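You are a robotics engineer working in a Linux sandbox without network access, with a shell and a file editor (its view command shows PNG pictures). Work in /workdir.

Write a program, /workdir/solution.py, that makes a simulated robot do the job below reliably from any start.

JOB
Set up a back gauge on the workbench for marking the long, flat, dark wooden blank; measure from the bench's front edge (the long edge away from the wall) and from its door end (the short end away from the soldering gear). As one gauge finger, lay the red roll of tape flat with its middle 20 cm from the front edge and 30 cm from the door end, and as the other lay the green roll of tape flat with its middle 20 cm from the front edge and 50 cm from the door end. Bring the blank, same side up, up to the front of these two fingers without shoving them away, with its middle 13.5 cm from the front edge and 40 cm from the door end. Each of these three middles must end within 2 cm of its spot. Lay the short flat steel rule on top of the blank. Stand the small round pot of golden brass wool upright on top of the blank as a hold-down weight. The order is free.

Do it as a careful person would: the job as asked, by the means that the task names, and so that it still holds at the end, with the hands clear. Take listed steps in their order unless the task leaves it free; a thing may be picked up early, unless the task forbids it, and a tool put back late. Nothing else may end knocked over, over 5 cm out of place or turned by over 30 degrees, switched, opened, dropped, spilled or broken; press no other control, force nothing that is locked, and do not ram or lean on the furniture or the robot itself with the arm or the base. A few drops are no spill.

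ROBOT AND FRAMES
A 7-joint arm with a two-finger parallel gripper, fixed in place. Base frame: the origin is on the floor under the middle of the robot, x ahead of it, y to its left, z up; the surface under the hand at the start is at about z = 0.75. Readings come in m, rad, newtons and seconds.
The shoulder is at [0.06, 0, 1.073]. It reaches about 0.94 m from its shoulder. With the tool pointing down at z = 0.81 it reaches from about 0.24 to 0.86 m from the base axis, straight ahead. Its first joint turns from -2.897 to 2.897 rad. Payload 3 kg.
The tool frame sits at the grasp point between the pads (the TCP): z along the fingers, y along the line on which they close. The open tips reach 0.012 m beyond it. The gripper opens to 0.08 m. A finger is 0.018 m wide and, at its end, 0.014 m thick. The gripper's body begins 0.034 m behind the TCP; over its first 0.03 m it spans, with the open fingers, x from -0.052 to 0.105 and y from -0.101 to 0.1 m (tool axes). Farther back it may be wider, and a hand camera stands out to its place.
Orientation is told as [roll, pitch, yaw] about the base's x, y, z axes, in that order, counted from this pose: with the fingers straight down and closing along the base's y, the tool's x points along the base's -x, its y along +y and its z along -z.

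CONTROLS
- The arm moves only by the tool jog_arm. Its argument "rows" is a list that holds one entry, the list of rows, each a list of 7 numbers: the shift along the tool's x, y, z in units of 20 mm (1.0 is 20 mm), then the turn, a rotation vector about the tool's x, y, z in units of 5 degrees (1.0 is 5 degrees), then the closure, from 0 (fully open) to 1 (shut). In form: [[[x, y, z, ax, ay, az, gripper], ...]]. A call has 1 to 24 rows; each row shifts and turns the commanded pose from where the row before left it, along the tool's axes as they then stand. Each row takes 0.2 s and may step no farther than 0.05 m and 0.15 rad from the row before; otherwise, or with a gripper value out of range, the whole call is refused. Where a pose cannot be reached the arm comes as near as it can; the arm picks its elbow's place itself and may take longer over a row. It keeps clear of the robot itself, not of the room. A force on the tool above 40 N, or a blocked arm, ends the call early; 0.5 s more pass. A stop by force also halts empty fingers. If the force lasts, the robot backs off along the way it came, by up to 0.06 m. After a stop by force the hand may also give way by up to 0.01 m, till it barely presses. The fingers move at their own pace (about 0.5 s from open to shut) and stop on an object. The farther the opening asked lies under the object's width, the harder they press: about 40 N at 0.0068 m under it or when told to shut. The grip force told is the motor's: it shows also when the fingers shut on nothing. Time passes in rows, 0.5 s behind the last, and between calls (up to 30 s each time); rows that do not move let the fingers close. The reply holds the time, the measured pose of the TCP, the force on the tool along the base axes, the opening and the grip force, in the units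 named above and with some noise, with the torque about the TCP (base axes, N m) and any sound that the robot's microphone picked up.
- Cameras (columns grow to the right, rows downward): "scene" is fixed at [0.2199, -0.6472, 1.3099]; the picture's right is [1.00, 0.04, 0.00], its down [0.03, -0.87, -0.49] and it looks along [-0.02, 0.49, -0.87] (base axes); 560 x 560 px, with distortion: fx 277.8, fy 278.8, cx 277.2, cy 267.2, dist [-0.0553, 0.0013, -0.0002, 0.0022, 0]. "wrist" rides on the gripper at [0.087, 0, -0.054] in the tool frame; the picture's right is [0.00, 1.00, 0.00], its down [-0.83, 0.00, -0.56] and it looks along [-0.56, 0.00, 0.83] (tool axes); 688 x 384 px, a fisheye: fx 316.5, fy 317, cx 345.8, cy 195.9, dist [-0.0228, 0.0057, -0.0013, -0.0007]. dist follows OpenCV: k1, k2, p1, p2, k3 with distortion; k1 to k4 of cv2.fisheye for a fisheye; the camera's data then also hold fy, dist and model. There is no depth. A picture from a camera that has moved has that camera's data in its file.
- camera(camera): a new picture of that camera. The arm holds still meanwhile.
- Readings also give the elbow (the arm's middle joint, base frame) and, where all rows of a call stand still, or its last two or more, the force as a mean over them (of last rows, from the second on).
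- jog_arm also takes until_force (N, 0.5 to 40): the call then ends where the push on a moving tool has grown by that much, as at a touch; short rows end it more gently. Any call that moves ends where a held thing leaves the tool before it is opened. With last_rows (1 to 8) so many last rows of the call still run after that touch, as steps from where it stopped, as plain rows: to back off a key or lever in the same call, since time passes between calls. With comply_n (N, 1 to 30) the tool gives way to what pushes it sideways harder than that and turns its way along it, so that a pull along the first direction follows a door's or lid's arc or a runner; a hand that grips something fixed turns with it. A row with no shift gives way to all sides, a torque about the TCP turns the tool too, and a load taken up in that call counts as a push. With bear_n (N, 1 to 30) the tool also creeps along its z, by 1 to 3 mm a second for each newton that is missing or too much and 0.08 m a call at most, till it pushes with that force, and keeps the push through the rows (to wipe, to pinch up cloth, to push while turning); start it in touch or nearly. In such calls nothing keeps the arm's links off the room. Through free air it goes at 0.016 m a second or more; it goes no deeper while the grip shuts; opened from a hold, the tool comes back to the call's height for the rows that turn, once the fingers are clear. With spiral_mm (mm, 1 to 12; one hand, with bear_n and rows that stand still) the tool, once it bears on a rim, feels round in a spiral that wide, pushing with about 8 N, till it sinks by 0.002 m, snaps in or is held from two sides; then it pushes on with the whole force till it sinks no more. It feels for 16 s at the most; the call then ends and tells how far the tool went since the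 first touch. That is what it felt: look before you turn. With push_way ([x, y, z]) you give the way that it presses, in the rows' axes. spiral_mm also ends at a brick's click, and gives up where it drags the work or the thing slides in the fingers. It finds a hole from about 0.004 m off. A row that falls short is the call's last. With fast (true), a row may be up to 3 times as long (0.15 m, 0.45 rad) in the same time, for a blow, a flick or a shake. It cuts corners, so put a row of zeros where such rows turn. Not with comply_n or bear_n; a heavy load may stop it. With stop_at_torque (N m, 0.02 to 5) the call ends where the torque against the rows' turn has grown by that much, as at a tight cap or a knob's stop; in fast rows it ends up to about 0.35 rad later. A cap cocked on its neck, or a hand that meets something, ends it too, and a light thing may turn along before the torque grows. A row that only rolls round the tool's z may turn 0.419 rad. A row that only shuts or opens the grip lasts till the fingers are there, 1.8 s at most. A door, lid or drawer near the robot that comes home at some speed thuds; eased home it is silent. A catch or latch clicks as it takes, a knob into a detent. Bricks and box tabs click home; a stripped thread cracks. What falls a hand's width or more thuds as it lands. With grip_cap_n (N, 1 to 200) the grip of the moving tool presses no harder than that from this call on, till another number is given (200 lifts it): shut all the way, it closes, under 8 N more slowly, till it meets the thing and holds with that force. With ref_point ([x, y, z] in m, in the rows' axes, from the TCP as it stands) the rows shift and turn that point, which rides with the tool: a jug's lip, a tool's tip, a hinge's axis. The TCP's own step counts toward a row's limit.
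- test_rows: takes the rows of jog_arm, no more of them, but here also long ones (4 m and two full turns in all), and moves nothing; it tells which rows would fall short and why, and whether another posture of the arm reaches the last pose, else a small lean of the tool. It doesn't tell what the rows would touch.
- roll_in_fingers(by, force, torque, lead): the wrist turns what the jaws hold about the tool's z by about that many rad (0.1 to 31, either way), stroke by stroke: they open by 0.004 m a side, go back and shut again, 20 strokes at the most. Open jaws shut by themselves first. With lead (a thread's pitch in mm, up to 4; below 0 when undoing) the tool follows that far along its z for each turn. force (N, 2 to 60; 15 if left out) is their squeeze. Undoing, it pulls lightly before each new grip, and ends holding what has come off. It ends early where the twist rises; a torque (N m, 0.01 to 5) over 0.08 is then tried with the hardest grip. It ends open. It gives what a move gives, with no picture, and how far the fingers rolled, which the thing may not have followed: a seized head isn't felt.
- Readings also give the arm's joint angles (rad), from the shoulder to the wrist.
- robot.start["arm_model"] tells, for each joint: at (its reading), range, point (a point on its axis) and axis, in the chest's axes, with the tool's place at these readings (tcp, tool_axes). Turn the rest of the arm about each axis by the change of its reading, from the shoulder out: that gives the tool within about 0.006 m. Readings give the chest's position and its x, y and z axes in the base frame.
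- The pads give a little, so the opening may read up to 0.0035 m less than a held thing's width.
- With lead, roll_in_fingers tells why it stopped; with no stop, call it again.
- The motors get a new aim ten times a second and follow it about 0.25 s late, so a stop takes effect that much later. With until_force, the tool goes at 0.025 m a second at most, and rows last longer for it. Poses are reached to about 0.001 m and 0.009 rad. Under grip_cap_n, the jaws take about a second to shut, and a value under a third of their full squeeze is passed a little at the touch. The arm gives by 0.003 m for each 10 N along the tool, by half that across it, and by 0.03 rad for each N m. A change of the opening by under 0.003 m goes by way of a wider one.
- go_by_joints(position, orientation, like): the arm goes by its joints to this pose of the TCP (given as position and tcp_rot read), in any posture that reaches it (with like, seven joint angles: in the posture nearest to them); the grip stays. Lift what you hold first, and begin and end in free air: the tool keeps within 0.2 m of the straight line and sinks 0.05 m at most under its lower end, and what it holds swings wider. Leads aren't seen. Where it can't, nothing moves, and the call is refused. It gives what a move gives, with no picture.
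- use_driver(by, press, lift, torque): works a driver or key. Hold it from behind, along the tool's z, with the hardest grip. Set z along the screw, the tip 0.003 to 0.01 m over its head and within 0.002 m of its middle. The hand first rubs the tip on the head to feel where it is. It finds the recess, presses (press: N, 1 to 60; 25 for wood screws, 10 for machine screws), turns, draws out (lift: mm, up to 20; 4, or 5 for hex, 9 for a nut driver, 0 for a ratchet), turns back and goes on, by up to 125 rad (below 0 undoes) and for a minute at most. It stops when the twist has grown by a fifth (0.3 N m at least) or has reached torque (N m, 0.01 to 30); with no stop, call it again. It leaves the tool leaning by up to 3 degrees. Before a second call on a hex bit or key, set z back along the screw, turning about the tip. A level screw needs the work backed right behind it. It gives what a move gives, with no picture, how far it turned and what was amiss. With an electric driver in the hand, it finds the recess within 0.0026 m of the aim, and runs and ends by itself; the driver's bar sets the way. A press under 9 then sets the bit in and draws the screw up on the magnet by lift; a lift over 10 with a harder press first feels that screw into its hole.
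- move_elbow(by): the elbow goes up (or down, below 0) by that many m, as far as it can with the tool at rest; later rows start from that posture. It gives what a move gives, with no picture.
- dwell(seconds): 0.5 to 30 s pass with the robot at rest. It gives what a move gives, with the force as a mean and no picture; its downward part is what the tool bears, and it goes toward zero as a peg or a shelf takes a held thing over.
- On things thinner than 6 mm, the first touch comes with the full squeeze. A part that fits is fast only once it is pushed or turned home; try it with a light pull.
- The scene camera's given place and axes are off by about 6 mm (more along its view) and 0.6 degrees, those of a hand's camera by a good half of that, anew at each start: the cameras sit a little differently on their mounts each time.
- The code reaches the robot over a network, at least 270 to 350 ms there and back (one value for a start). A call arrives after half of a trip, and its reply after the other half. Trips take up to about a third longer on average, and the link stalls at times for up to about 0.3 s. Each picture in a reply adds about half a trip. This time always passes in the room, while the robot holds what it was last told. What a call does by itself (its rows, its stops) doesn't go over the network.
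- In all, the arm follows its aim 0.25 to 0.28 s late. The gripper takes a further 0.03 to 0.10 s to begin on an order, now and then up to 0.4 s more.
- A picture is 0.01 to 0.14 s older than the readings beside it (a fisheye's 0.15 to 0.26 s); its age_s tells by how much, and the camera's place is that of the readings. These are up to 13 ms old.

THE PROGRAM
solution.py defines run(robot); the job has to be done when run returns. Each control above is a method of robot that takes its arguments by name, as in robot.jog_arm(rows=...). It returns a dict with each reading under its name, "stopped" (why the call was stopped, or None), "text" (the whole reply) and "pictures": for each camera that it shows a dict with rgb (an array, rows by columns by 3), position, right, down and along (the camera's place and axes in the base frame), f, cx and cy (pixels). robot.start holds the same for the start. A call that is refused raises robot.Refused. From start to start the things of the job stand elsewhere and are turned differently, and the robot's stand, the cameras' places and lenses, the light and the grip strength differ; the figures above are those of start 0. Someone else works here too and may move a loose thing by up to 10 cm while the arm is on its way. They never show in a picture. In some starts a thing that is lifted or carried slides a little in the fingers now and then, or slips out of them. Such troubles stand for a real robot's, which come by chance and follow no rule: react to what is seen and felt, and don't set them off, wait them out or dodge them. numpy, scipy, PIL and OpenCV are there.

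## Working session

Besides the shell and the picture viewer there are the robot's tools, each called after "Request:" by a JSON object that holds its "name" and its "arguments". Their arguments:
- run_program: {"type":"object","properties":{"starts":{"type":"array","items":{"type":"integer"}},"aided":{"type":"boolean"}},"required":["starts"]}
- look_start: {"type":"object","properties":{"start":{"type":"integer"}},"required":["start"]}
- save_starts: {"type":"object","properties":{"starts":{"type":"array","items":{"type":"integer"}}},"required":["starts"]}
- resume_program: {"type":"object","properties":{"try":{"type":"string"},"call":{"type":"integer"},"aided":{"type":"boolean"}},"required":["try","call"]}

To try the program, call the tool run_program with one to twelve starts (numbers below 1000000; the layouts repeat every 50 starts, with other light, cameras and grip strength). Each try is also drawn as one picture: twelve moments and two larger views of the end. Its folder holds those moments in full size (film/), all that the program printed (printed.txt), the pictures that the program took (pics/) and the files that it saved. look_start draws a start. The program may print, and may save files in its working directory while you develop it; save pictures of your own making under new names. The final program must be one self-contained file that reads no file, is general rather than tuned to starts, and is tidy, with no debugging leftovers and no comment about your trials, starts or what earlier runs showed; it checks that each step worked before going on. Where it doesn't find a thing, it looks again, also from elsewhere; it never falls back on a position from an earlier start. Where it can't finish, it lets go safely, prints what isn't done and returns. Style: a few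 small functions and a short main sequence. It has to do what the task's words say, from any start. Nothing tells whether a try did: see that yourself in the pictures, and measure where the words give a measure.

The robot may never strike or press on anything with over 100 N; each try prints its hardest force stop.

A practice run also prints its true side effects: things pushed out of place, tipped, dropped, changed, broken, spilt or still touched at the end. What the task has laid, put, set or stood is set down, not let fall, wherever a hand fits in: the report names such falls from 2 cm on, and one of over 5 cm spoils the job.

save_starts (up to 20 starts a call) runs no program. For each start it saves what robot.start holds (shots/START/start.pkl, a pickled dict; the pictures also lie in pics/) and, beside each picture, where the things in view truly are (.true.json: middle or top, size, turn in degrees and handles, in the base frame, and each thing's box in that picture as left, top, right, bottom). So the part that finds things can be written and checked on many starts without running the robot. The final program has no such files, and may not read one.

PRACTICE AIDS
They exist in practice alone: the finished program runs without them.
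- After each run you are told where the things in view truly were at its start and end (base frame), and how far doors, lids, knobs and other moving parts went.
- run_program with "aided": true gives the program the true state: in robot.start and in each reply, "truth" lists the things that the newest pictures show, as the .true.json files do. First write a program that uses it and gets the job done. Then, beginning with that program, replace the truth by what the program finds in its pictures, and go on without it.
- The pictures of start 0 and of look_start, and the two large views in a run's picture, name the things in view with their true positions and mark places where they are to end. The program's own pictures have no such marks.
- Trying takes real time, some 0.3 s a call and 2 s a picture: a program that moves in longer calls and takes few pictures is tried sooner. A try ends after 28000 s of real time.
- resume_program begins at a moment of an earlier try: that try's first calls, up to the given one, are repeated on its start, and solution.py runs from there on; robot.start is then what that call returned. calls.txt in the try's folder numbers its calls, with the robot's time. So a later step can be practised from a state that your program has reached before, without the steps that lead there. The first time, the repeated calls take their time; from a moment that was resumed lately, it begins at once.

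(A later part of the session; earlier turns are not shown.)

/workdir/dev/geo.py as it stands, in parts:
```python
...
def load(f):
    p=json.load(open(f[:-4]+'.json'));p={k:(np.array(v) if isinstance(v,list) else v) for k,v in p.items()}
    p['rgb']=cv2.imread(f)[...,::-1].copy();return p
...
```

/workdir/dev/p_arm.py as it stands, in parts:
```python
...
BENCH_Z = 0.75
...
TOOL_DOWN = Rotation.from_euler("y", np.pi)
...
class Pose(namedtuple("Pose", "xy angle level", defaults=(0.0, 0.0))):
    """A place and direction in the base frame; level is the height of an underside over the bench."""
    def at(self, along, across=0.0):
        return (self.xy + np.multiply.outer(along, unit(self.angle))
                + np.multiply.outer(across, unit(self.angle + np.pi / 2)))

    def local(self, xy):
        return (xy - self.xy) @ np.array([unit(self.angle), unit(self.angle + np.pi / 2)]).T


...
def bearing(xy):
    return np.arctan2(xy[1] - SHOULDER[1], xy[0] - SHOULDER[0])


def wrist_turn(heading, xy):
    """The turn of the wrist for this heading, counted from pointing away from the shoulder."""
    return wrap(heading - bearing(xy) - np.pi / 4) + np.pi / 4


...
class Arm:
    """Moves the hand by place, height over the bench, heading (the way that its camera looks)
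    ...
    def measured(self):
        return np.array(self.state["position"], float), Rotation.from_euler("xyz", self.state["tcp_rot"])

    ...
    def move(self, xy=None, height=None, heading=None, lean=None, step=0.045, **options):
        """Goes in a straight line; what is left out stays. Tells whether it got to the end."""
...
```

```bash
cd /workdir && cat dev/p_job0.py && cat dev/geo.py dev/truth.py dev/mt.py
```

```text
# ---------------------------------------------------------------- the job (aided skeleton)
import json
NAMES={RED:'insulating tape',GREEN:'insulating tape',BLANK:'dark timber offcut',POT:'brass wool tip cleaner',RULE:'steel rule'}
class Job:
    def __init__(self, robot):
        self.robot, self.arm, self.seen, self.log = robot, Arm(robot), {}, []
        T=robot.start['truth'];b=[t for t in T if t['name']=='workbench front'][0]
        p=Pose(np.array(b['top'][:2]),np.radians(b['yaw']));self.bench=Pose(p.at(-0.52,-0.13),p.angle)
        tapes=sorted([t for t in T if t['name']=='insulating tape'],key=lambda t:-self.bench.local(np.array(t['centre'][:2]))[0])
        self.seen={RED:Pose(np.array(tapes[0]['centre'][:2])),GREEN:Pose(np.array(tapes[1]['centre'][:2]))}
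        self.note(T,'start')
    def note(self,T,tag):
        self.log.append(dict(tag=tag,truth=T,t=self.arm.state['time']));json.dump(self.log,open('truth.json','w'))
        tapes=[t for t in T if t['name']=='insulating tape']
        for th in THINGS:
            c=[t for t in T if t['name']==NAMES[th]]
            if th in(RED,GREEN):
                other=self.seen[GREEN if th is RED else RED].xy
                c=[t for t in c if np.linalg.norm(t['centre'][:2]-other)>0.02]
            if not c: continue
            t=min(c,key=lambda t:np.linalg.norm(t['centre'][:2]-self.seen[th].xy) if th in self.seen else 0)
            p=Pose(np.array(t['centre'][:2]),np.radians(t['yaw']),t['foot_top_z'][0]-BENCH_Z)
            if th in self.seen and np.linalg.norm(p.xy-self.seen[th].xy)>0.008:
                print('  MOVED',th.name,self.bench.local(self.seen[th].xy).round(3),'->',self.bench.local(p.xy).round(3),round(p.level,3),'tilt',t['tilt'],'at',tag,self.arm.state['time'])
            self.seen[th]=p
    def look(self,tag):
        r=self.robot.camera(camera='wrist');self.note(r['truth'],tag)
    def view(self,u,v,h,hd,tag,lean=0.):
        self.arm.move(self.bench.at(u,v),h,self.bench.angle+np.radians(hd),lean);self.look(tag)
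    def survey(self):
        a=self.arm;xy=a.xy
        for d in(-90,90):
            a.move(xy,0.26,bearing(xy)+np.radians(d));self.look('first')
        foot=self.bench.local(np.zeros(2))[0]
        self.view(foot+0.1,0.12,0.25,180,'end')
        if foot>0.4: self.view(foot-0.2,0.12,0.25,180,'end')
        self.view(0.2,0.12,0.2,180,'corner')
        self.view(0.5,0.2,0.2,180,'cal');self.view(0.5,0.2,0.1,135,'cal');self.view(0.5,0.2,0.26,90,'cal');self.view(0.55,0.2,0.18,0,'cal')
        self.view(0.8,0.13,0.25,90,'wide')
    def goal(self,th):
        if th in LOADS:
            b=self.seen[BLANK];return Pose(b.at(*th.spot),b.angle,BAR_TOP)
        return Pose(self.bench.at(*th.spot),self.bench.angle)
    def grasp(self,th,p):
        lean=0.12 if th in LOADS else float(np.clip((np.linalg.norm(p.xy-SHOULDER)-0.765)/0.2,0,0.27))
        if th is BLANK: return p.at(-0.015),p.angle+np.pi,0.
        h=self.bench.angle+(wrap(p.angle-self.bench.angle,np.pi) if th is RULE else 0)
        if th in(RED,GREEN): h=bearing(p.xy) if lean else h+np.pi
        if th in(RED,GREEN,POT):
            def cost(d):
                f=Pose(p.xy,h+d).at(0,np.array([-.052,.052]))
                room=min(np.linalg.norm(f-q.xy,axis=1).min() for t,q in self.seen.items() if t is not th and t in(RED,GREEN,POT))
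                return abs(d)+100*max(0,0.055-room)
            h+=min(np.radians(np.arange(-90,91,15)),key=cost)
        if not can_turn(h,p.xy): h+=np.pi
        return p.xy,h,lean
    def transfer(self,th):
        a=self.arm
        if th is BLANK:
            a.move(self.seen[th].xy,0.17,self.seen[th].angle+np.pi/2,0.);self.look('hover blank')
        for h in(0.12,0.06,0.06):
            p=self.seen[th];xy,hd,lean=self.grasp(th,p)
            if h<0.1 and np.linalg.norm(a.xy-xy)<0.004 and a.height<0.08+p.level: break
            if th is RULE and abs(wrap(p.angle-self.bench.angle,np.pi))>0.6 and self.bench.local(p.xy)[1]>0.22: hd=self.bench.angle
            a.move(xy,h+p.level,hd,lean);self.look('hover '+th.name)
        p=self.seen[th];xy,hd,lean=self.grasp(th,p);g=self.goal(th)
        if th is RULE and abs(wrap(p.angle-self.bench.angle,np.pi))>0.6 and self.bench.local(p.xy)[1]>0.22:
            a.jaws(0.02);a.move(p.xy,0.02,self.bench.angle,0.);a.feel_down(0.008,step=0.001);a.move(height=a.height-0.002)
            a.move(self.bench.at(0.43,0.32),step=0.004);a.move(height=0.08,step=0.02);a.jaws(OPEN);self.seen[th]=Pose(a.xy,p.angle);self.look('dragged')
            p=self.seen[th];xy,hd,lean=self.grasp(th,p);a.move(xy,0.06,hd,lean);self.look('hover rule');p=self.seen[th];xy,hd,lean=self.grasp(th,p)
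        if th is RULE:
            a.jaws(0.036);a.move(xy,p.level+0.045,hd,lean);a.feel_down(p.level+0.008);z=a.height
            a.move(height=a.height-0.001);a.jaws(0.014,7);a.jaws(0.013,25)
        else:
            if th is BLANK: a.jaws(0.07)
            a.move(xy,p.level+0.05,hd,lean);hit=a.feel_down(p.level+th.grip_height,4,0.004)
            if hit: print('  BLOCKED',th.name,a.height);a.move(height=0.12);return
            a.jaws(0)
        z=a.height-p.level
        0 and print(th.name,'grip',self.bench.local(a.xy).round(3),round(z,4),a.gap,a.state['finger_force'],'lean',round(lean,2))
        def lost(tag):
            if a.holds(th): return False
            print('  LOST',th.name,tag,a.state['time'],self.bench.local(a.xy).round(3),round(a.height,3),a.gap);a.move(height=a.height+0.01);a.jaws(OPEN);a.move(height=0.12);self.seen[th]=Pose(a.xy,p.angle);self.look('lost');return True
        if lost('close'): return
        off=a.xy-p.xy if th is BLANK else 0
        if th in LOADS:
            d=g.xy-a.xy;a.move(a.xy+0.05*d/np.linalg.norm(d),a.height+0.001,step=0.008)
        a.move(height=z+th.lift,step=0.012)
        if lost('lift'): return
        hd=self.bench.angle+np.pi/2 if th in(RED,GREEN) else g.angle+np.pi+wrap(a.heading-p.angle,np.pi)*(th is not POT)
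        tgt=g.at(-0.015) if th is BLANK else g.xy
        a.move(tgt-(0.025*unit(g.angle+np.pi/2) if th is BLANK else 0),heading=hd,step=0.03)
        if lost('carry'): return
        if th is BLANK:
            a.move(tgt,z+0.005,step=0.005,until_force=6)
        else: a.move(tgt,z+g.level+0.01,step=0.005,until_force=4)
        if lost('near'): return
        self.seen[th]=Pose(g.xy,g.angle);self.look('held '+th.name)
        hit=a.feel_down(z+g.level-0.005,3 if th is not BLANK else 5);(not hit or abs(a.height-z-g.level)>0.002) and print('  down',th.name,hit,round(a.height-z-g.level,4))
        if lost('down'): return
        if th is RULE: a.move(height=a.height+0.001)
        a.jaws(min(OPEN,th.hold+0.02));a.move(height=g.level+0.07,step=0.02);a.closure=0.
        self.seen[th]=Pose(g.xy,g.angle)
        if th is BLANK: a.move(g.xy,0.17,g.angle+np.pi/2,0.)
        else: a.move(height=0.12+g.level,lean=0.)
        self.look('check '+th.name)
def run(robot):
    j=Job(robot);j.survey()
    for th in THINGS:
        for k in range(4):
            j.transfer(th);e=np.linalg.norm(j.seen[th].xy-j.goal(th).xy)
            e>0.003 and print('  result',th.name,j.goal(th).local(j.seen[th].xy).round(4),round(j.seen[th].level,3))
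            if e<0.01: break
    j.view(0.4,0.16,0.2,90,'final');j.view(0.42,0.135,0.18,180,'final')
import json,cv2,numpy as np
def load(f):
    p=json.load(open(f[:-4]+'.json'));p={k:(np.array(v) if isinstance(v,list) else v) for k,v in p.items()}
    p['rgb']=cv2.imread(f)[...,::-1].copy();return p
def project(p,P):
    d=P-p['position'];x,y,z=d@p['right'],d@p['down'],d@p['along'];k=p['dist']
    if p['model']=='fisheye':
        r=np.hypot(x,y)+1e-12;t=np.arctan2(r,z);t2=t*t;s=t*(1+t2*(k[0]+t2*(k[1]+t2*(k[2]+t2*k[3]))))/r
        a,b=x*s,y*s;ok=t<1.07
    else:
        zz=np.maximum(z,1e-6);x,y=x/zz,y/zz;r2=x*x+y*y;s=1+r2*(k[0]+r2*(k[1]+r2*k[4]))
        a=x*s+2*k[2]*x*y+k[3]*(r2+2*x*x);b=y*s+k[2]*(r2+2*y*y)+2*k[3]*x*y;ok=(z>0)&(r2<3.5)
    return p['f']*a+p['cx'],p['fy']*b+p['cy'],ok
def ortho(p,o,u,v,ur,vr,z,res):
    U,V=np.meshgrid(np.arange(*ur,res),np.arange(*vr,res))
    P=np.dstack([o[0]+U*u[0]+V*v[0],o[1]+U*u[1]+V*v[1],U*0+z])
    a,b,ok=project(p,P);a[~ok]=-10
    return cv2.remap(p['rgb'],a.astype('f4'),b.astype('f4'),cv2.INTER_CUBIC)
import pickle,json,numpy as np
def things(s):
    T={}
    for c in('scene','wrist'):
        for t in json.load(open(f'/workdir/shots/{s}/pics/000_{c}.true.json'))['things']:
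            T[(t['name'],str(t.get('centre',t.get('top'))))]=t
    return list(T.values())
def frame(ts):
    b=[t for t in ts if t['name']=='workbench front'][0]
    a=np.radians(b['yaw']);u=np.array([np.cos(a),np.sin(a)]);v=np.array([-u[1],u[0]])
    o=np.array(b['top'][:2])-0.52*u-0.13*v
    return o,u,v,b['yaw']
if __name__=='__main__':
    np.set_printoptions(precision=3,suppress=True,linewidth=200)
    oth={}
    for s in range(30):
        ts=things(s);o,u,v,yaw=frame(ts)
        f=lambda p:np.array([(np.array(p[:2])-o)@u,(np.array(p[:2])-o)@v])
        d=pickle.load(open(f'/workdir/shots/{s}/start.pkl','rb'))
        line=f'{s:2d} yaw {yaw:5.0f} base {f([0,0])} tcp {f(d["position"])} cam {f(d["pictures"]["scene"]["position"])}'
        for t in ts:
            if t['name'] in('insulating tape','dark timber offcut','steel rule','brass wool tip cleaner'):
                line+=f' {t["name"][:3]} {f(t["centre"])}'
                if t['name'][0] in 'ds': line+=f' {(t["yaw"]-yaw+180)%360-180:.0f}'
            elif 'centre' in t: oth.setdefault(t['name'],[]).append((f(t['centre']),t['centre'][2],t.get('size'),None if t.get('yaw') is None else t['yaw']-yaw))
        print(line)
    for k,v in oth.items(): print(k,v[0],np.ptp([a[0] for a in v],axis=0),len(v))
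import sys,cv2,numpy as np
out,cols=sys.argv[1],int(sys.argv[2]);sc=float(sys.argv[3])
ims=[cv2.imread(f) for f in sys.argv[4:]]
h=max(i.shape[0] for i in ims);w=max(i.shape[1] for i in ims)
ims=[cv2.copyMakeBorder(i,0,h-i.shape[0],0,w-i.shape[1],0) for i in ims]
for i,f in zip(ims,sys.argv[4:]): cv2.putText(i,f.split('/')[-1][:12],(5,20),0,0.6,(0,255,255),2)
while len(ims)%cols: ims.append(ims[0]*0)
m=np.vstack([np.hstack(ims[k:k+cols]) for k in range(0,len(ims),cols)])
cv2.imwrite(out,cv2.resize(m,None,fx=sc,fy=sc,interpolation=cv2.INTER_AREA))
```

```bash
cd /workdir && ls runs/013_start1 && cat runs/013_start1/printed.txt && head -c 1500 runs/013_start1/calls.txt && python3 -c "
import pickle
d=pickle.load(open('shots/1/start.pkl','rb'))
for k,v in d.items():
    if k not in('pictures','truth'): print(k,v)
"
```

```text
calls.txt
film
film.png
pics
printed.txt
solution.py
truth.json
  LOST pot close 133.0 [0.603 0.342] 0.077 0.0
  result pot [0.231 0.206] 0.0
  LOST pot close 147.5 [0.602 0.341] 0.06 0.0001
  result pot [0.231 0.206] 0.0
  LOST pot close 161.7 [0.604 0.342] 0.058 0.0002
  result pot [0.231 0.206] 0.0
  LOST pot close 176.8 [0.603 0.34 ] 0.058 0.0
  result pot [0.231 0.206] 0.0
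  LOST rule close 198.4 [0.585 0.351] 0.102 0.0127
  MOVED rule [0.586 0.351] -> [0.57 0.35] 0.0 tilt 0 at lost 202.1
  result rule [0.099 0.215] 0.0
  LOST rule close 220.4 [0.581 0.352] 0.125 0.013
  MOVED rule [0.58  0.351] -> [0.57 0.35] 0.0 tilt 0 at lost 224.2
  result rule [0.099 0.215] 0.0
  LOST rule close 242.2 [0.581 0.351] 0.111 0.0129
  MOVED rule [0.582 0.352] -> [0.57 0.35] 0.0 tilt 0 at lost 246.1
  result rule [0.099 0.215] 0.0
  LOST rule close 263.6 [0.578 0.351] 0.114 0.0129
  MOVED rule [0.581 0.352] -> [0.57 0.35] 0.0 tilt 0 at lost 267.4
  result rule [0.099 0.215] 0.0
1 3.5 s jog_arm
2 3.8 s camera
3 9.7 s jog_arm
4 10.9 s jog_arm
5 11.3 s camera
6 13.1 s jog_arm
7 13.5 s camera
8 16.7 s jog_arm
9 17.0 s camera
10 19.5 s jog_arm
11 19.8 s camera
12 22.2 s jog_arm
13 22.6 s camera
14 25.8 s jog_arm
15 26.1 s camera
16 28.5 s jog_arm
17 28.8 s camera
18 32.5 s jog_arm
19 32.8 s camera
20 36.4 s jog_arm
21 36.7 s camera
22 40.4 s jog_arm
23 40.7 s camera
24 42.2 s jog_arm
25 42.5 s camera
26 43.8 s jog_arm
27 46.5 s jog_arm
28 48.2 s jog_arm
29 49.7 s jog_arm
30 53.3 s jog_arm
31 55.1 s jog_arm
32 55.4 s camera
33 58.0 s jog_arm
34 59.2 s jog_arm
35 60.8 s jog_arm
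36 62.1 s jog_arm
37 62.4 s camera
38 66.2 s jog_arm
39 66.5 s camera
40 68.0 s jog_arm
41 68.4 s camera
42 69.6 s jog_arm
43 72.2 s jog_arm
44 74.0 s jog_arm
45 75.5 s jog_arm
46 78.9 s jog_arm
47 80.8 s jog_arm
48 81.2 s camera
49 83.6 s jog_arm
50 85.0 s jog_arm
51 86.4 s jog_arm
52 87.7 s jog_arm
53 88.0 s camera
54 91.3 s jog_arm
55 91.7 s camera
56 95.4 s jog_arm
57 95.7 s camera
58 97.8 s jog_arm
59 98.2 s camera
60 99.4 s jog_arm
61 100.5 s jog_arm
62 103.2 s jog_arm
63 104.4 s jog_arm
64 105.7 s jog_arm
65 109.1 s jog_arm
66 111.2 s jog_arm
67 111.5 s camera
68 113.9 s jog_arm
69 115.1 s jog_arm
70 116.6 s jog_arm
71 120.2 s jog_arm
72 120.5 s camera
73 124.2 s jog_arm
74 124.6 s camera
75 125.8 s jog_arm
76 126.1 s camera
77 127.5 s jog_arm
78 128.0 s camera
79 129.2 s jog_arm
80 131.6 s jog_arm
81 133.0 s jog_arm
82 134.3 s jog_arm
83 135.7 s jog_arm
84 136.8 s jog_arm
85stopped None
text time: 0.0
position: [0.3681, -0.0782, 1.0577]
tcp_rot: [0.0, 0.0, 0.0]
wrist_force: [0.3, -0.5, 0.5]
ft_torque: [-0.01, 0.02, 0.01]
finger_gap: 0.0801
finger_force: 0.0
joint angles: [-0.042, -0.747, -0.197, 2.766, -0.148, 1.117, -0.12]
elbow: [-0.0937, -0.012, 1.3598]
chest position: [-0.0, -0.0002, 1.0728]
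chest axes: [[1.0, -0.0002, 0.0], [0.0002, 1.0, 0.0], [0.0, 0.0, 1.0]]
time 0.0
position [0.3681, -0.0782, 1.0577]
tcp_rot [0.0, 0.0, 0.0]
wrist_force [0.3, -0.5, 0.5]
ft_torque [-0.01, 0.02, 0.01]
finger_gap 0.0801
finger_force 0.0
joint angles [-0.042, -0.747, -0.197, 2.766, -0.148, 1.117, -0.12]
elbow [-0.0937, -0.012, 1.3598]
chest position [-0.0, -0.0002, 1.0728]
chest axes [[1.0, -0.0002, 0.0], [0.0002, 1.0, 0.0], [0.0, 0.0, 1.0]]
arm_model {'at': [-0.04102, -0.74665, -0.19635, 2.76635, -0.148, 1.11649, -0.12043], 'range': [[-2.86234, 2.86234], [-1.72788, 1.72788], [-2.86234, 2.86234], [0.10472, 3.03687], [-2.86234, 2.86234], [-0.57596, 3.12414], [-3.64774, 2.07694]], 'point': [[0.06, 0.0, 0.0], [0.06, 0.0, 0.0], [-0.1544, 0.0088, 0.2319], [-0.0958, -0.0097, 0.2869], [0.2809, -0.0677, 0.1917], [0.2809, -0.0677, 0.1917], [0.3682, -0.0783, 0.0847]], 'axis': [[0.0, 0.0, 1.0], [0.041, 0.9992, 0.0], [-0.6786, 0.0279, 0.734], [0.1833, 0.9741, 0.1325], [0.8921, -0.1082, -0.4387], [0.1204, 0.9927, 0.0], [0.0, 0.0, -1.0]], 'slides': [False, False, False, False, False, False, False], 'tcp': [0.3682, -0.0783, -0.0153], 'tool_axes': [[-1.0, 0.0004, 0.0], [0.0004, 1.0, 0.0], [0.0, 0.0, -1.0]]}
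```

```bash
cd /workdir && cat runs/013_start22/printed.txt; tail -n 30 runs/013_start22/calls.txt | cut -c1-300
```

```text
  LOST red tape carry 54.9 [0.323 0.22 ] 0.048 0.0
  MOVED red tape [0.324 0.22 ] -> [0.385 0.276] 0.0 tilt 0 at lost 58.9
  result red tape [0.0849 0.0764] 0.0
  LOST red tape carry 74.4 [0.3   0.199] 0.048 0.0
  MOVED red tape [0.3   0.199] -> [0.338 0.235] 0.0 tilt 0 at lost 78.5
  result red tape [0.0383 0.0354] 0.0
  MOVED blank [0.4   0.135] -> [0.53  0.054] 0.012 tilt 0 at held blank 151.7
  down blank False 0.0025
  MOVED blank [0.4   0.135] -> [0.53  0.052] 0.0 tilt 0 at check blank 159.1
  result blank [ 0.1299 -0.0828] 0.0
  MOVED blank [0.4   0.135] -> [0.528 0.056] 0.014 tilt 0 at held blank 180.2
  down blank False 0.0011
  MOVED blank [0.4   0.135] -> [0.529 0.056] 0.0 tilt 0 at check blank 187.6
  result blank [ 0.1292 -0.0792] 0.0
  MOVED blank [0.529 0.056] -> [0.47  0.118] 0.0 tilt 0 at hover blank 193.3
  MOVED blank [0.47  0.118] -> [0.458 0.12 ] 0.0 tilt 0 at hover blank 195.4
  BLOCKED blank 0.03639999999999999
  result blank [ 0.0578 -0.0149] 0.0
  BLOCKED blank 0.0131
  result blank [ 0.0599 -0.0184] 0.0
Traceback (most recent call last):
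  File "solution.py", line 239, in run
    j.transfer(th);e=np.linalg.norm(j.seen[th].xy-j.goal(th).xy)
    ~~~~~~~~~~^^^^
  File "solution.py", line 193, in transfer
    a.move(xy,h+p.level,hd,lean);self.look('hover '+th.name)
    ~~~~~~^^^^^^^^^^^^^^^^^^^^^^
  File "solution.py", line 94, in move
    return all(self.jog(poses[first:first + 24], options) for first in range(0, count, 24))
  File "solution.py", line 94, in <genexpr>
    return all(self.jog(poses[first:first + 24], options) for first in range(0, count, 24))
               ~~~~~~~~^^^^^^^^^^^^^^^^^^^^^^^^^^^^^^^^^^
  File "solution.py", line 103, in jog
    self.state = self.robot.jog_arm(rows=[np.array(rows).tolist()], **options)
                 ~~~~~~~~~~~~~~~~~~^^^^^^^^^^^^^^^^^^^^^^^^^^^^^^^^^^^^^^^^^^^
Refused: row 1 steps farther than a row can; nothing moved
115 183.1 s jog_arm
116 184.5 s jog_arm
117 186.0 s jog_arm
118 187.6 s jog_arm
119 188.1 s camera
120 189.7 s jog_arm
121 190.1 s camera
122 193.3 s jog_arm
123 193.7 s camera
124 195.4 s jog_arm
125 195.8 s camera
126 197.2 s jog_arm
127 197.6 s camera
128 199.1 s jog_arm
129 200.2 s jog_arm
130 201.4 s jog_arm
131 202.5 s jog_arm
132 203.6 s jog_arm
133 204.0 s camera
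134 206.7 s jog_arm
135 207.1 s camera
136 208.6 s jog_arm
137 209.0 s camera
138 210.3 s jog_arm
139 210.7 s camera
140 212.0 s jog_arm
141 213.1 s jog_arm
142 215.0 s jog_arm
143 216.3 s jog_arm
144 219.1 s jog_arm
```

```bash
cd /workdir && cp solution.py dev/skeleton_solution.py && sed -n 78,100p runs/013_start22/calls.txt | tr '\n' ';' && cat dev/p_arm.py > solution.py && cat >> solution.py <<'EOF'
def run(robot):
    a=Arm(robot);print(robot.start['text'])
    rows=[[0,0,0.5,0,0,0,0]]*8
    print(robot.test_rows(rows=[rows])['text'])
    r=robot.jog_arm(rows=[rows],until_force=4);print(r['text']);print({k:v for k,v in r.items() if k not in('text','pictures','truth')})
    r=robot.move_elbow(by=0.3);print(r['text'])
    print(robot.test_rows(rows=[rows[:3]])['text'])
EOF
```

```text
78 131.3 s jog_arm;79 131.7 s camera;80 133.9 s jog_arm;81 134.3 s camera;82 137.9 s jog_arm;83 138.3 s camera;84 140.2 s jog_arm;85 140.6 s camera;86 142.1 s jog_arm;87 143.2 s jog_arm;88 145.9 s jog_arm;89 147.8 s jog_arm;90 149.1 s jog_arm;91 150.6 s jog_arm;92 151.7 s jog_arm;93 152.1 s camera;94 154.6 s jog_arm;95 155.9 s jog_arm;96 157.4 s jog_arm;97 159.1 s jog_arm;98 159.4 s camera;99 161.2 s jog_arm;100 161.5 s camera;
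```

Request:
{"name": "resume_program", "arguments": {"try": "013_start1", "call": 77}}

```text
start 1: the program ran to its end; ended at 130 s after 4 calls; force stops 0; side effects: none; picture: runs/014_start1/film.png
truly, at the start (base frame, m): insulating tape middle [0.72, 0.22, 0.759], turned -90.0 degrees; workbench front top [0.52, 0.18, 0.75], turned -90.0 degrees; insulating tape middle [0.72, 0.32, 0.759], turned -90.0 degrees; dark timber offcut middle [0.478, -0.068, 0.765], turned -90.0 degrees; steel rule middle [0.74, 0.13, 0.751], turned -90.0 degrees; brass wool tip cleaner middle [0.731, 0.103, 0.764], turned 110.0 degrees
truly, at the end (base frame, m): insulating tape middle [0.591, 0.401, 0.759], turned 180.0 degrees; workbench front top [0.52, 0.18, 0.75], turned -90.0 degrees; insulating tape middle [0.59, 0.201, 0.759], turned -180.0 degrees; dark timber offcut middle [0.525, 0.299, 0.765], turned -90.0 degrees; steel rule middle [0.74, 0.13, 0.751], turned -90.0 degrees; brass wool tip cleaner middle [0.731, 0.103, 0.764], turned 110.0 degrees; player front panel middle [0.822, 0.022, 0.789], turned -5.0 degrees; red lead plug middle [0.877, 0.092, 0.789], turned -113.0 degrees; black lead plug middle [0.884, 0.108, 0.789], turned -113.0 degrees; large cross screwdriver middle [0.774, -0.024, 0.795], turned -178.0 degrees; meter dial middle [0.924, 0.092, 0.796], turned to 90.0 degrees (shut 0.0, open 180.0); player top cover middle [0.837, -0.07, 0.765], turned -95.0 degrees; multimeter middle [0.942, 0.084, 0.787], turned -113.0 degrees; black test probe middle [0.902, 0.185, 0.755], turned -155.0 degrees; red test lead middle [0.916, 0.194, 0.763]; red test probe middle [0.896, 0.204, 0.755], turned -155.0 degrees
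truly, parts that move: tweezers leg turns from 0 (shut) to 4 (open) degrees: -0 at the start, -0 to -0 on the way, -0 at the end; narrow ribbon cable turns from -12 (shut) to 80 (open) degrees: 2 at the start, 2 to 2 on the way, 2 at the end; meter dial turns from 0 (shut) to 180 (open) degrees: 90 at the start, 90 to 90 on the way, 90 at the end; wide ribbon cable turns from -12 (shut) to 80 (open) degrees: -0 at the start, -0 to -0 on the way, -0 at the end
time: 126.2
position: [0.7321, 0.0982, 0.8472]
tcp_rot: [-0.011, -0.108, -1.553]
wrist_force: [-0.2, -0.5, -0.2]
ft_torque: [-0.01, -0.01, 0.02]
finger_gap: 0.08
finger_force: 0.0
joint angles: [2.857, -0.777, -2.602, 1.628, -0.606, 0.932, 2.075]
elbow: [0.3327, -0.0357, 1.248]
joints allow a turn about the tool's z of: [0.0, -5.934]
chest position: [-0.0, -0.0002, 1.0728]
chest axes: [[1.0, 0.0, 0.0], [0.0, 1.0, 0.0], [0.0, 0.0, 1.0]]
would fall short: row 2, 6 (row 2: joint 1, 7 at its end (1 is at the shoulder); short by 0.011 m and 0.017 rad; another posture of the arm reaches the last pose)
time: 128.0
position: [0.7315, 0.0975, 0.8387]
tcp_rot: [-0.009, -0.108, -1.555]
wrist_force: [-0.5, 0.0, 0.0]
ft_torque: [-0.02, 0.0, 0.0]
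finger_gap: 0.08
finger_force: 0.2
joint angles: [2.859, -0.791, -2.608, 1.628, -0.616, 0.92, 2.082]
elbow: [0.3333, -0.0344, 1.2444]
out of reach, approached as far as the arm can: row 2 (row 2: joint 1, 7 at its end (1 is at the shoulder); short by 0.012 m and 0.017 rad)
joints allow a turn about the tool's z of: [0.0, -5.934]
chest position: [-0.0, -0.0002, 1.0728]
chest axes: [[1.0, 0.0, 0.0], [0.0, 1.0, 0.0], [0.0, 0.0, 1.0]]
{'stopped': None, 'time': 128.0, 'position': [0.7315, 0.0975, 0.8387], 'tcp_rot': [-0.009, -0.108, -1.555], 'wrist_force': [-0.5, 0.0, 0.0], 'ft_torque': [-0.02, 0.0, 0.0], 'finger_gap': 0.08, 'finger_force': 0.2, 'joint angles': [2.859, -0.791, -2.608, 1.628, -0.616, 0.92, 2.082], 'elbow': [0.3333, -0.0344, 1.2444], 'out of reach, approached as far as the arm can': 'row 2 (row 2: joint 1, 7 at its end (1 is at the shoulder); short by 0.012 m and 0.017 rad)', "joints allow a turn about the tool's z of": [0.0, -5.934], 'chest position': [-0.0, -0.0002, 1.0728], 'chest axes': [[1.0, 0.0, 0.0], [0.0, 1.0, 0.0], [0.0, 0.0, 1.0]]}
time: 129.2
position: [0.7315, 0.0975, 0.8388]
tcp_rot: [-0.009, -0.108, -1.555]
wrist_force: [0.5, 0.8, 0.6]
ft_torque: [-0.01, 0.0, -0.02]
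finger_gap: 0.08
finger_force: 0.1
joint angles: [2.859, -0.791, -2.608, 1.628, -0.616, 0.92, 2.08]
elbow: [0.3333, -0.0344, 1.2444]
out of reach, approached as far as the arm can: row 1
chest position: [-0.0, -0.0002, 1.0728]
chest axes: [[1.0, 0.0, 0.0], [0.0, 1.0, 0.0], [0.0, 0.0, 1.0]]
every row is in reach
```

```bash
cd /workdir && cat dev/p_arm.py > solution.py && cat >> solution.py <<'EOF'
def run(robot):
    a=Arm(robot);print(robot.start['text'])
    r=robot.test_rows(rows=[[[0,0,-0.5,0,0,0,1]]*2]);print(r)
EOF
```

```text
(no output)
```

Request:
{"name": "resume_program", "arguments": {"try": "013_start22", "call": 91}}

```text
start 22: the program ran to its end; ended at 147 s after 1 calls; force stops 0; side effects: timber offcut is still touched; picture: runs/015_start22/film.png
truly, at the start (base frame, m): insulating tape middle [0.335, 0.653, 0.759], turned -152.0 degrees; workbench front top [0.205, 0.46, 0.75], turned -45.0 degrees; insulating tape middle [0.283, 0.731, 0.759], turned -142.0 degrees; dark timber offcut middle [0.176, 0.343, 0.765], turned -45.0 degrees; steel rule middle [0.396, 0.58, 0.751], turned -45.0 degrees; brass wool tip cleaner middle [0.414, 0.575, 0.764], turned -128.0 degrees
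truly, at the end (base frame, m): insulating tape middle [0.096, 0.667, 0.759], turned 35.0 degrees; workbench front top [0.205, 0.46, 0.75], turned -45.0 degrees; insulating tape middle [0.233, 0.522, 0.759], turned 128.0 degrees; dark timber offcut middle [0.151, 0.387, 0.778], turned -47.0 degrees; steel rule middle [0.396, 0.58, 0.751], turned -45.0 degrees; brass wool tip cleaner middle [0.414, 0.575, 0.764], turned -128.0 degrees; player front panel middle [0.53, 0.562, 0.789], turned 40.0 degrees; tweezers leg middle [0.392, 0.759, 0.755], turned to -0.0 degrees (shut 0.0, open 4.0); steel tweezers middle [0.385, 0.751, 0.751], turned -128.0 degrees
truly, parts that move: tweezers leg turns from 0 (shut) to 4 (open) degrees: -0 at the start, -0 to -0 on the way, -0 at the end; pump plunger slides from 0 (shut) to 36 (open) mm: 34 at the start, 34 to 34 on the way, 34 at the end; narrow ribbon cable turns from -12 (shut) to 80 (open) degrees: 2 at the start, 2 to 2 on the way, 2 at the end; meter dial turns from 0 (shut) to 180 (open) degrees: 90 at the start, 90 to 90 on the way, 90 at the end
time: 146.5
position: [0.1362, 0.4029, 0.7771]
tcp_rot: [0.003, -0.002, 2.327]
wrist_force: [0.8, 0.9, -2.9]
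ft_torque: [0.01, -0.03, 0.01]
finger_gap: 0.0398
finger_force: 34.6
joint angles: [2.859, -1.721, -1.798, 2.536, -1.84, 1.566, -0.058]
elbow: [0.3804, -0.0104, 1.008]
out of reach, approached as far as the arm can: row 2 (row 2: joint 1, 2 at its end (1 is at the shoulder); short by 0.004 m and 0.0 rad)
joints allow a turn about the tool's z of: [2.094, -3.491]
chest position: [-0.0, 0.0, 1.0732]
chest axes: [[1.0, 0.0, 0.0], [0.0, 1.0, 0.0], [0.0, 0.0, 1.0]]
{'stopped': None, 'text': 'every row is in reach', 'every row is in reach': '', 'pictures': {}}
```

```bash
cd /workdir && cat dev/p_arm.py > solution.py && cat >> solution.py <<'EOF'
def run(robot):
    a=Arm(robot)
    T=robot.start['truth'];b=[t for t in T if t['name']=='workbench front'][0]
    p=Pose(np.array(b['top'][:2]),np.radians(b['yaw']));B=Pose(p.at(-0.52,-0.13),p.angle)
    def show(tag): print(tag,a.state['time'],np.round(a.state['joint angles'],2),np.round(a.measured()[0]-a.aim,4),[k for k in a.state if 'reach' in k])
    def gj(xy,h,hd,lean=0.):
        R=Rotation.from_euler('ZY',[hd,-lean])
        try:
            a.state=robot.go_by_joints(position=[*map(float,xy),BENCH_Z+h],orientation=R.as_euler('xyz').tolist(),like=[float(bearing(xy)),0.3,0,2.0,0,0.9,float(-wrist_turn(hd,xy))])
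            a.aim,a.turn=np.array([*xy,BENCH_Z+h]),R
        except robot.Refused as e: print('refused',e)
        show('gj')
    show('start');xy=a.xy
    for d in(-90,90):
        a.move(xy,0.26,bearing(xy)+np.radians(d));show('first')
    foot=B.local(np.zeros(2))[0]
    for u,v,h,hd in((foot+.1,.12,.25,180),(foot-.2,.12,.25,180),(.2,.12,.2,180)):
        a.move(B.at(u,v),h,B.angle+np.radians(hd));show('jog')
    gj(B.at(.2,.12),.2,B.angle+np.pi);print(a.state['text'])
    gj(B.at(.6,.33),.15,B.angle,.12)
    a.move(height=0.06);show('down');a.move(B.at(.37,.135),heading=B.angle+np.pi);show('carry')
    a.move(height=.15)
    gj(B.at(.7,.03),.15,B.angle+np.pi)
    a.move(height=0.06);show('down');a.move(B.at(.55,.07),heading=B.angle+np.pi);show('carry');a.move(B.at(.4,.11),heading=B.angle+np.pi);show('carry')
    a.move(height=.15)
    gj(B.at(.95,.03),.15,B.angle+np.pi)
    a.move(height=0.06);show('down');a.move(B.at(.7,.07),heading=B.angle+np.pi);show('carry');a.move(B.at(.4,.11),heading=B.angle+np.pi);show('carry')
    a.move(height=.15)
EOF
```

```text
(no output)
```

Request:
{"name": "run_program", "arguments": {"starts": [1,22], "aided": true}}

```text
start 1: the program ran to its end; ended at 54 s after 22 calls; force stops 0; side effects: none; picture: runs/016_start1/film.png
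truly, at the start (base frame, m): insulating tape middle [0.72, 0.22, 0.759], turned -90.0 degrees; workbench front top [0.52, 0.18, 0.75], turned -90.0 degrees; insulating tape middle [0.72, 0.32, 0.759], turned -90.0 degrees; dark timber offcut middle [0.478, -0.068, 0.765], turned -90.0 degrees; steel rule middle [0.74, 0.13, 0.751], turned -90.0 degrees; brass wool tip cleaner middle [0.731, 0.103, 0.764], turned 110.0 degrees
truly, at the end (base frame, m): insulating tape middle [0.72, 0.22, 0.759], turned -90.0 degrees; workbench front top [0.52, 0.18, 0.75], turned -90.0 degrees; insulating tape middle [0.72, 0.32, 0.759], turned -90.0 degrees; dark timber offcut middle [0.478, -0.068, 0.765], turned -90.0 degrees; steel rule middle [0.74, 0.13, 0.751], turned -90.0 degrees; brass wool tip cleaner middle [0.731, 0.103, 0.764], turned 110.0 degrees; desoldering pump middle [0.823, 0.425, 0.759], turned -35.0 degrees; pump release button middle [0.839, 0.414, 0.771], slid to -0.0 (shut 0.0, open 0.002); tweezers leg middle [0.864, 0.259, 0.755], turned to -0.0 degrees (shut 0.0, open 4.0); steel tweezers middle [0.853, 0.258, 0.751], turned -173.0 degrees; pump plunger middle [0.858, 0.401, 0.763], slid to 0.034 (shut 0.0, open 0.036); blown fuse middle [0.888, 0.319, 0.756], turned -14.0 degrees; player front panel middle [0.822, 0.022, 0.789], turned -5.0 degrees; switcher chip middle [0.918, 0.319, 0.756], turned -14.0 degrees; red test lead middle [0.916, 0.194, 0.763]
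truly, parts that move: tweezers leg turns from 0 (shut) to 4 (open) degrees: -0 at the start, -0 to -0 on the way, -0 at the end; narrow ribbon cable turns from -12 (shut) to 80 (open) degrees: 2 at the start, 2 to 2 on the way, 2 at the end; meter dial turns from 0 (shut) to 180 (open) degrees: 90 at the start, 90 to 90 on the way, 90 at the end; top grey drawer unit drawer slides from 0 (shut) to 455 (open) mm: 0 at the start, 0 to 0 on the way, 0 at the end; pump release button slides from 0 (shut) to 2 (open) mm: -0 at the start, -0 to -0 on the way, -0 at the end; pump plunger slides from 0 (shut) to 36 (open) mm: 34 at the start, 34 to 34 on the way, 34 at the end
start 0.0 [-0.04 -0.75 -0.2   2.77 -0.15  1.12 -0.12] [0. 0. 0.] []
first 3.5 [-0.43 -0.68  0.19  2.86  0.15  0.96  1.46] [-0.0001  0.0001 -0.0001] []
first 10.3 [ 0.21 -0.74 -0.48  2.84 -0.37  1.01 -1.28] [0.0001 0.0001 0.0004] []
jog 12.3 [ 0.45 -0.2  -0.67  2.44 -0.16  0.87 -1.67] [ 0.0006 -0.0031  0.0005] []
jog 15.3 [ 0.7  -0.08 -0.28  2.35 -0.02  0.87 -1.13] [-0.0001 -0.0004  0.001 ] []
jog 17.5 [ 0.93  0.5  -0.11  1.7   0.06  0.95 -0.76] [-0.0021  0.0003 -0.0016] []
gj 19.6 [ 0.82  0.5   0.02  1.69 -0.01  0.95 -0.72] [-0.0004  0.0004 -0.0005] []
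time: 19.6
position: [0.5096, 0.5004, 0.9495]
tcp_rot: [0.002, -0.003, 1.567]
wrist_force: [-0.3, 1.0, 0.7]
ft_torque: [-0.01, -0.03, 0.04]
finger_gap: 0.0801
finger_force: 0.2
joint angles: [0.817, 0.497, 0.024, 1.689, -0.01, 0.953, -0.721]
elbow: [0.2084, 0.1636, 1.3093]
chest position: [-0.0, -0.0002, 1.0728]
chest axes: [[1.0, 0.0, 0.0], [0.0, 1.0, 0.0], [0.0, 0.0, 1.0]]
gj 24.0 [ 0.44  0.59 -0.3   1.72  0.06  0.88  1.71] [-0.     -0.0006 -0.0009] []
down 25.4 [ 0.42  0.74 -0.27  1.71  0.1   0.74  1.71] [-0.0012  0.0015 -0.001 ] []
carry 32.2 [ 0.01  0.58  0.55  2.17 -0.44  0.45 -0.7 ] [ 0.0004 -0.0004  0.0003] []
gj 36.1 [-0.71 -0.3   0.79  2.83  0.41  0.56 -1.86] [-0.0001 -0.0006 -0.0005] []
down 37.6 [-0.82  0.16  0.71  2.82 -0.49  0.23 -1.22] [-0.0012  0.0016 -0.0002] []
carry 39.3 [-0.41  0.31  0.67  2.6  -0.58  0.36 -0.78] [-0.0005  0.0017  0.0002] []
carry 40.9 [-0.08  0.53  0.63  2.24 -0.61  0.55 -0.55] [0.0002 0.0003 0.0012] []
gj 45.2 [-0.69 -0.01  0.08  2.6   0.    0.56 -2.18] [-0.0003 -0.0005  0.0004] []
down 46.5 [-0.6   0.26 -0.01  2.59  0.01  0.3  -2.19] [-0.0007 -0.001  -0.0022] []
carry 49.3 [-0.14  0.18  0.12  2.72 -0.09  0.25 -1.5 ] [-0.0013  0.0007  0.0009] []
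carry 51.5 [ 0.37  0.42  0.21  2.28 -0.2   0.46 -0.82] [-0.0024  0.0012  0.0015] []

start 22: the program ran to its end; ended at 53 s after 22 calls; force stops 0; side effects: none; picture: runs/016_start22/film.png
truly, at the start (base frame, m): insulating tape middle [0.335, 0.653, 0.759], turned -152.0 degrees; workbench front top [0.205, 0.46, 0.75], turned -45.0 degrees; insulating tape middle [0.283, 0.731, 0.759], turned -142.0 degrees; dark timber offcut middle [0.176, 0.343, 0.765], turned -45.0 degrees; steel rule middle [0.396, 0.58, 0.751], turned -45.0 degrees; brass wool tip cleaner middle [0.414, 0.575, 0.764], turned -128.0 degrees
truly, at the end (base frame, m): insulating tape middle [0.335, 0.653, 0.759], turned -152.0 degrees; workbench front top [0.205, 0.46, 0.75], turned -45.0 degrees; insulating tape middle [0.283, 0.731, 0.759], turned -142.0 degrees; dark timber offcut middle [0.176, 0.343, 0.765], turned -45.0 degrees; steel rule middle [0.396, 0.58, 0.751], turned -45.0 degrees; brass wool tip cleaner middle [0.414, 0.575, 0.764], turned -128.0 degrees; desoldering pump middle [0.246, 0.848, 0.759], turned 10.0 degrees; pump release button middle [0.265, 0.851, 0.771], slid to -0.0 (shut 0.0, open 0.002); tweezers leg middle [0.392, 0.759, 0.755], turned to -0.0 degrees (shut 0.0, open 4.0); steel tweezers middle [0.385, 0.751, 0.751], turned -128.0 degrees; pump plunger middle [0.287, 0.855, 0.763], slid to 0.034 (shut 0.0, open 0.036); blown fuse middle [0.367, 0.819, 0.756], turned 31.0 degrees; player front panel middle [0.53, 0.562, 0.789], turned 40.0 degrees; red test probe middle [0.454, 0.743, 0.755], turned -110.0 degrees; switcher chip middle [0.388, 0.84, 0.756], turned 31.0 degrees; black lead plug middle [0.513, 0.666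, 0.789], turned -68.0 degrees
truly, parts that move: tweezers leg turns from 0 (shut) to 4 (open) degrees: -0 at the start, -0 to -0 on the way, -0 at the end; pump plunger slides from 0 (shut) to 36 (open) mm: 34 at the start, 34 to 34 on the way, 34 at the end; narrow ribbon cable turns from -12 (shut) to 80 (open) degrees: 2 at the start, 2 to 2 on the way, 2 at the end; meter dial turns from 0 (shut) to 180 (open) degrees: 90 at the start, 90 to 90 on the way, 90 at the end; top grey drawer unit drawer slides from 0 (shut) to 455 (open) mm: 0 at the start, 0 to 0 on the way, 0 at the end; pump release button slides from 0 (shut) to 2 (open) mm: -0 at the start, -0 to -0 on the way, -0 at the end
start 0.0 [ 1.29 -0.53  0.01  2.64  0.01  1.03  1.3 ] [0. 0. 0.] []
first 1.3 [ 1.23 -0.46  0.08  2.71  0.04  0.9   1.54] [ 0.0002  0.0002 -0.0004] []
first 8.1 [ 1.8  -0.52 -0.5   2.7  -0.31  0.93 -1.33] [-0.0001  0.0004 -0.0004] []
jog 10.2 [ 1.51 -0.42 -0.86  2.56 -0.4   0.9  -1.41] [ 0.0005 -0.0003 -0.0013] []
jog 12.6 [ 1.8  -0.12 -0.48  2.39 -0.07  0.86 -0.99] [-0.0024 -0.0007 -0.0016] []
jog 15.7 [ 1.98  0.56 -0.34  1.62  0.21  1.   -0.78] [0.0008 0.0002 0.0013] []
gj 18.2 [ 1.67  0.54  0.04  1.63 -0.03  0.98 -0.64] [-0.0007 -0.     -0.0008] []
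time: 18.2
position: [-0.029, 0.6792, 0.9492]
tcp_rot: [-0.002, 0.002, 2.355]
wrist_force: [0.6, 0.2, 1.1]
ft_torque: [-0.01, -0.01, 0.01]
finger_gap: 0.0797
finger_force: 0.0
joint angles: [1.669, 0.538, 0.04, 1.627, -0.028, 0.979, -0.637]
elbow: [0.0376, 0.2304, 1.301]
chest position: [-0.0, -0.0002, 1.0732]
chest axes: [[1.0, 0.0, 0.0], [0.0, 1.0, 0.0001], [0.0, -0.0001, 1.0]]
gj 22.7 [ 1.14  0.51 -0.12  1.82 -0.07  0.85  1.87] [-0.0001 -0.0002  0.0001] []
down 24.0 [ 1.13  0.67 -0.11  1.81 -0.07  0.7   1.88] [ 0.0006 -0.0009  0.0004] []
carry 30.9 [ 0.76  0.63  0.68  2.15 -0.61  0.49 -0.49] [-0.0002  0.0004 -0.    ] []
gj 35.0 [ 0.19 -0.44  0.87  2.91  0.6   0.62 -1.86] [-0.0005 -0.0003  0.0002] []
down 37.2 [-0.19  0.14  0.94  2.89 -0.59  0.2  -1.03] [ 0.0008  0.0003 -0.0002] []
carry 39.1 [ 0.31  0.34  0.82  2.62 -0.72  0.37 -0.57] [-0.0001 -0.0001  0.0006] []
carry 40.8 [ 0.68  0.59  0.75  2.23 -0.74  0.59 -0.36] [-0.0001 -0.0014 -0.0004] []
gj 45.3 [ 0.37 -0.15 -0.16  2.76 -0.05  0.53 -2.1 ] [ 0.0003 -0.0001  0.0002] []
down 46.6 [ 0.37  0.17 -0.13  2.75  0.08  0.23 -2.19] [ 0.0001  0.0006 -0.0011] []
carry 49.5 [ 0.92  0.13 -0.02  2.8   0.    0.21 -1.46] [ 0.0009 -0.0012 -0.0004] []
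carry 51.8 [ 1.4   0.42  0.08  2.27 -0.08  0.46 -0.81] [ 0.0004 -0.0007  0.002 ] []
```

```bash
cd /workdir && cat dev/p_arm.py > solution.py && cat >> solution.py <<'EOF'
def fk(m,q):
    p,R=np.array(m['tcp']),Rotation.from_matrix(np.array(m['tool_axes']).T)
    for k in range(6,-1,-1):
        r=Rotation.from_rotvec(np.array(m['axis'][k])*(q[k]-m['at'][k]));p=r.apply(p-m['point'][k])+m['point'][k];R=r*R
    return p,R
def ik(m,chest,p,R,seed):
    def res(q):
        a,b=fk(m,q);return [*(a+chest-p),*(b*(R*TOOL_DOWN).inv()).as_rotvec(),q[2]]
    return least_squares(res,seed).x
def run(robot):
    a=Arm(robot);m=robot.start['arm_model'];chest=np.array(robot.start['chest position'])
    T=robot.start['truth'];b=[t for t in T if t['name']=='workbench front'][0]
    p=Pose(np.array(b['top'][:2]),np.radians(b['yaw']));B=Pose(p.at(-0.52,-0.13),p.angle)
    def show(tag): print(tag,a.state['time'],np.round(a.state['joint angles'],2),[k for k in a.state if 'reach' in k] or '')
    def gj(xy,h,hd,lean=0.):
        R=Rotation.from_euler('ZY',[hd,-lean])
        q=ik(m,chest,np.array([*xy,BENCH_Z+h]),R,[float(bearing(xy)),0.3,0,2.0,0,0.9,float(-wrist_turn(hd,xy))]);print('   like',q.round(2))
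        try:
            a.state=robot.go_by_joints(position=[*map(float,xy),BENCH_Z+h],orientation=R.as_euler('xyz').tolist(),like=q.tolist())
            a.aim,a.turn=np.array([*xy,BENCH_Z+h]),R
        except robot.Refused as e: print('refused',e)
        show('gj')
    def el():
        a.state=robot.move_elbow(by=0.3);show('elbow')
    show('start')
    gj(B.at(.6,.33),.15,B.angle,.12);el()
    a.move(height=0.06);show('down');a.move(B.at(.37,.135),heading=B.angle+np.pi);show('carry');el()
    a.move(height=.15)
    gj(B.at(.7,.03),.15,B.angle+np.pi);el()
    a.move(height=0.06);show('down');a.move(B.at(.55,.07),heading=B.angle+np.pi);show('carry');a.move(B.at(.4,.11),heading=B.angle+np.pi);show('carry')
    a.move(height=.15);el()
    a.move(B.at(.7,.03),heading=B.angle+np.pi/2);show('jog');el()
    a.move(B.at(.7,.03),heading=B.angle+np.pi);show('jog');el()
    a.move(height=0.06);show('down');el()
EOF
```

```text
(no output)
```

Request:
{"name": "run_program", "arguments": {"starts": [22], "aided": true}}

```text
start 22: the program ran to its end; ended at 38 s after 20 calls; force stops 0; side effects: none; picture: runs/017_start22/film.png
truly, at the start (base frame, m): insulating tape middle [0.335, 0.653, 0.759], turned -152.0 degrees; workbench front top [0.205, 0.46, 0.75], turned -45.0 degrees; insulating tape middle [0.283, 0.731, 0.759], turned -142.0 degrees; dark timber offcut middle [0.176, 0.343, 0.765], turned -45.0 degrees; steel rule middle [0.396, 0.58, 0.751], turned -45.0 degrees; brass wool tip cleaner middle [0.414, 0.575, 0.764], turned -128.0 degrees
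truly, at the end (base frame, m): insulating tape middle [0.335, 0.653, 0.759], turned -152.0 degrees; workbench front top [0.205, 0.46, 0.75], turned -45.0 degrees; insulating tape middle [0.283, 0.731, 0.759], turned -142.0 degrees; dark timber offcut middle [0.176, 0.343, 0.765], turned -45.0 degrees; steel rule middle [0.396, 0.58, 0.751], turned -45.0 degrees; brass wool tip cleaner middle [0.414, 0.575, 0.764], turned -128.0 degrees; player front panel middle [0.53, 0.562, 0.789], turned 40.0 degrees; large cross screwdriver middle [0.529, 0.495, 0.795], turned -133.0 degrees; player top cover middle [0.606, 0.507, 0.765], turned -50.0 degrees; soldering iron middle [0.723, 0.292, 0.789], turned 45.0 degrees
truly, parts that move: meter dial turns from 0 (shut) to 180 (open) degrees: 90 at the start, 90 to 90 on the way, 90 at the end; tweezers leg turns from 0 (shut) to 4 (open) degrees: -0 at the start, -0 to -0 on the way, -0 at the end; pump plunger slides from 0 (shut) to 36 (open) mm: 34 at the start, 34 to 34 on the way, 34 at the end
start 0.0 [ 1.29 -0.53  0.01  2.64  0.01  1.03  1.3 ] 
   like [ 1.03  0.5   0.    1.82 -0.15  0.86  1.92]
gj 2.6 [ 1.04  0.5  -0.01  1.81 -0.14  0.86  1.92] 
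elbow 3.8 [ 1.04  0.5  -0.01  1.82 -0.14  0.86  1.92] ['out of reach, approached as far as the arm can']
down 5.1 [ 1.04  0.66 -0.02  1.81 -0.16  0.7   1.94] 
carry 11.9 [ 0.69  0.67  0.74  2.14 -0.72  0.52 -0.42] 
elbow 13.6 [ 1.05  0.53  0.41  2.18 -0.26  0.41 -0.73] ['out of reach, approached as far as the arm can']
   like [ 0.92 -0.32 -0.    2.94 -0.    0.52 -1.44]
gj 17.2 [ 0.9  -0.32  0.01  2.94  0.01  0.52 -1.45] 
elbow 18.4 [ 0.9  -0.32  0.01  2.94  0.    0.52 -1.44] ['out of reach, approached as far as the arm can']
down 19.8 [ 0.89  0.06  0.02  2.93 -0.02  0.16 -1.43] 
carry 21.6 [ 1.13  0.21  0.12  2.66 -0.1   0.27 -1.01] 
carry 23.3 [ 1.35  0.43  0.13  2.27 -0.13  0.46 -0.78] 
elbow 26.0 [ 1.3   0.22  0.18  2.28 -0.07  0.64 -0.82] ['out of reach, approached as far as the arm can']
jog 29.6 [ 0.98 -0.32 -0.08  2.94 -0.04  0.53  0.16] 
elbow 30.8 [ 0.98 -0.32 -0.08  2.94 -0.04  0.53  0.16] ['out of reach, approached as far as the arm can']
jog 34.2 [ 1.2  -0.33 -0.34  2.93 -0.22  0.54 -1.29] 
elbow 35.4 [ 1.2  -0.33 -0.34  2.93 -0.22  0.54 -1.29] ['out of reach, approached as far as the arm can']
down 36.9 [ 1.29  0.06 -0.34  2.92  0.11  0.17 -1.52] 
elbow 38.2 [ 1.29  0.06 -0.34  2.92  0.11  0.17 -1.52] ['out of reach, approached as far as the arm can']
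```

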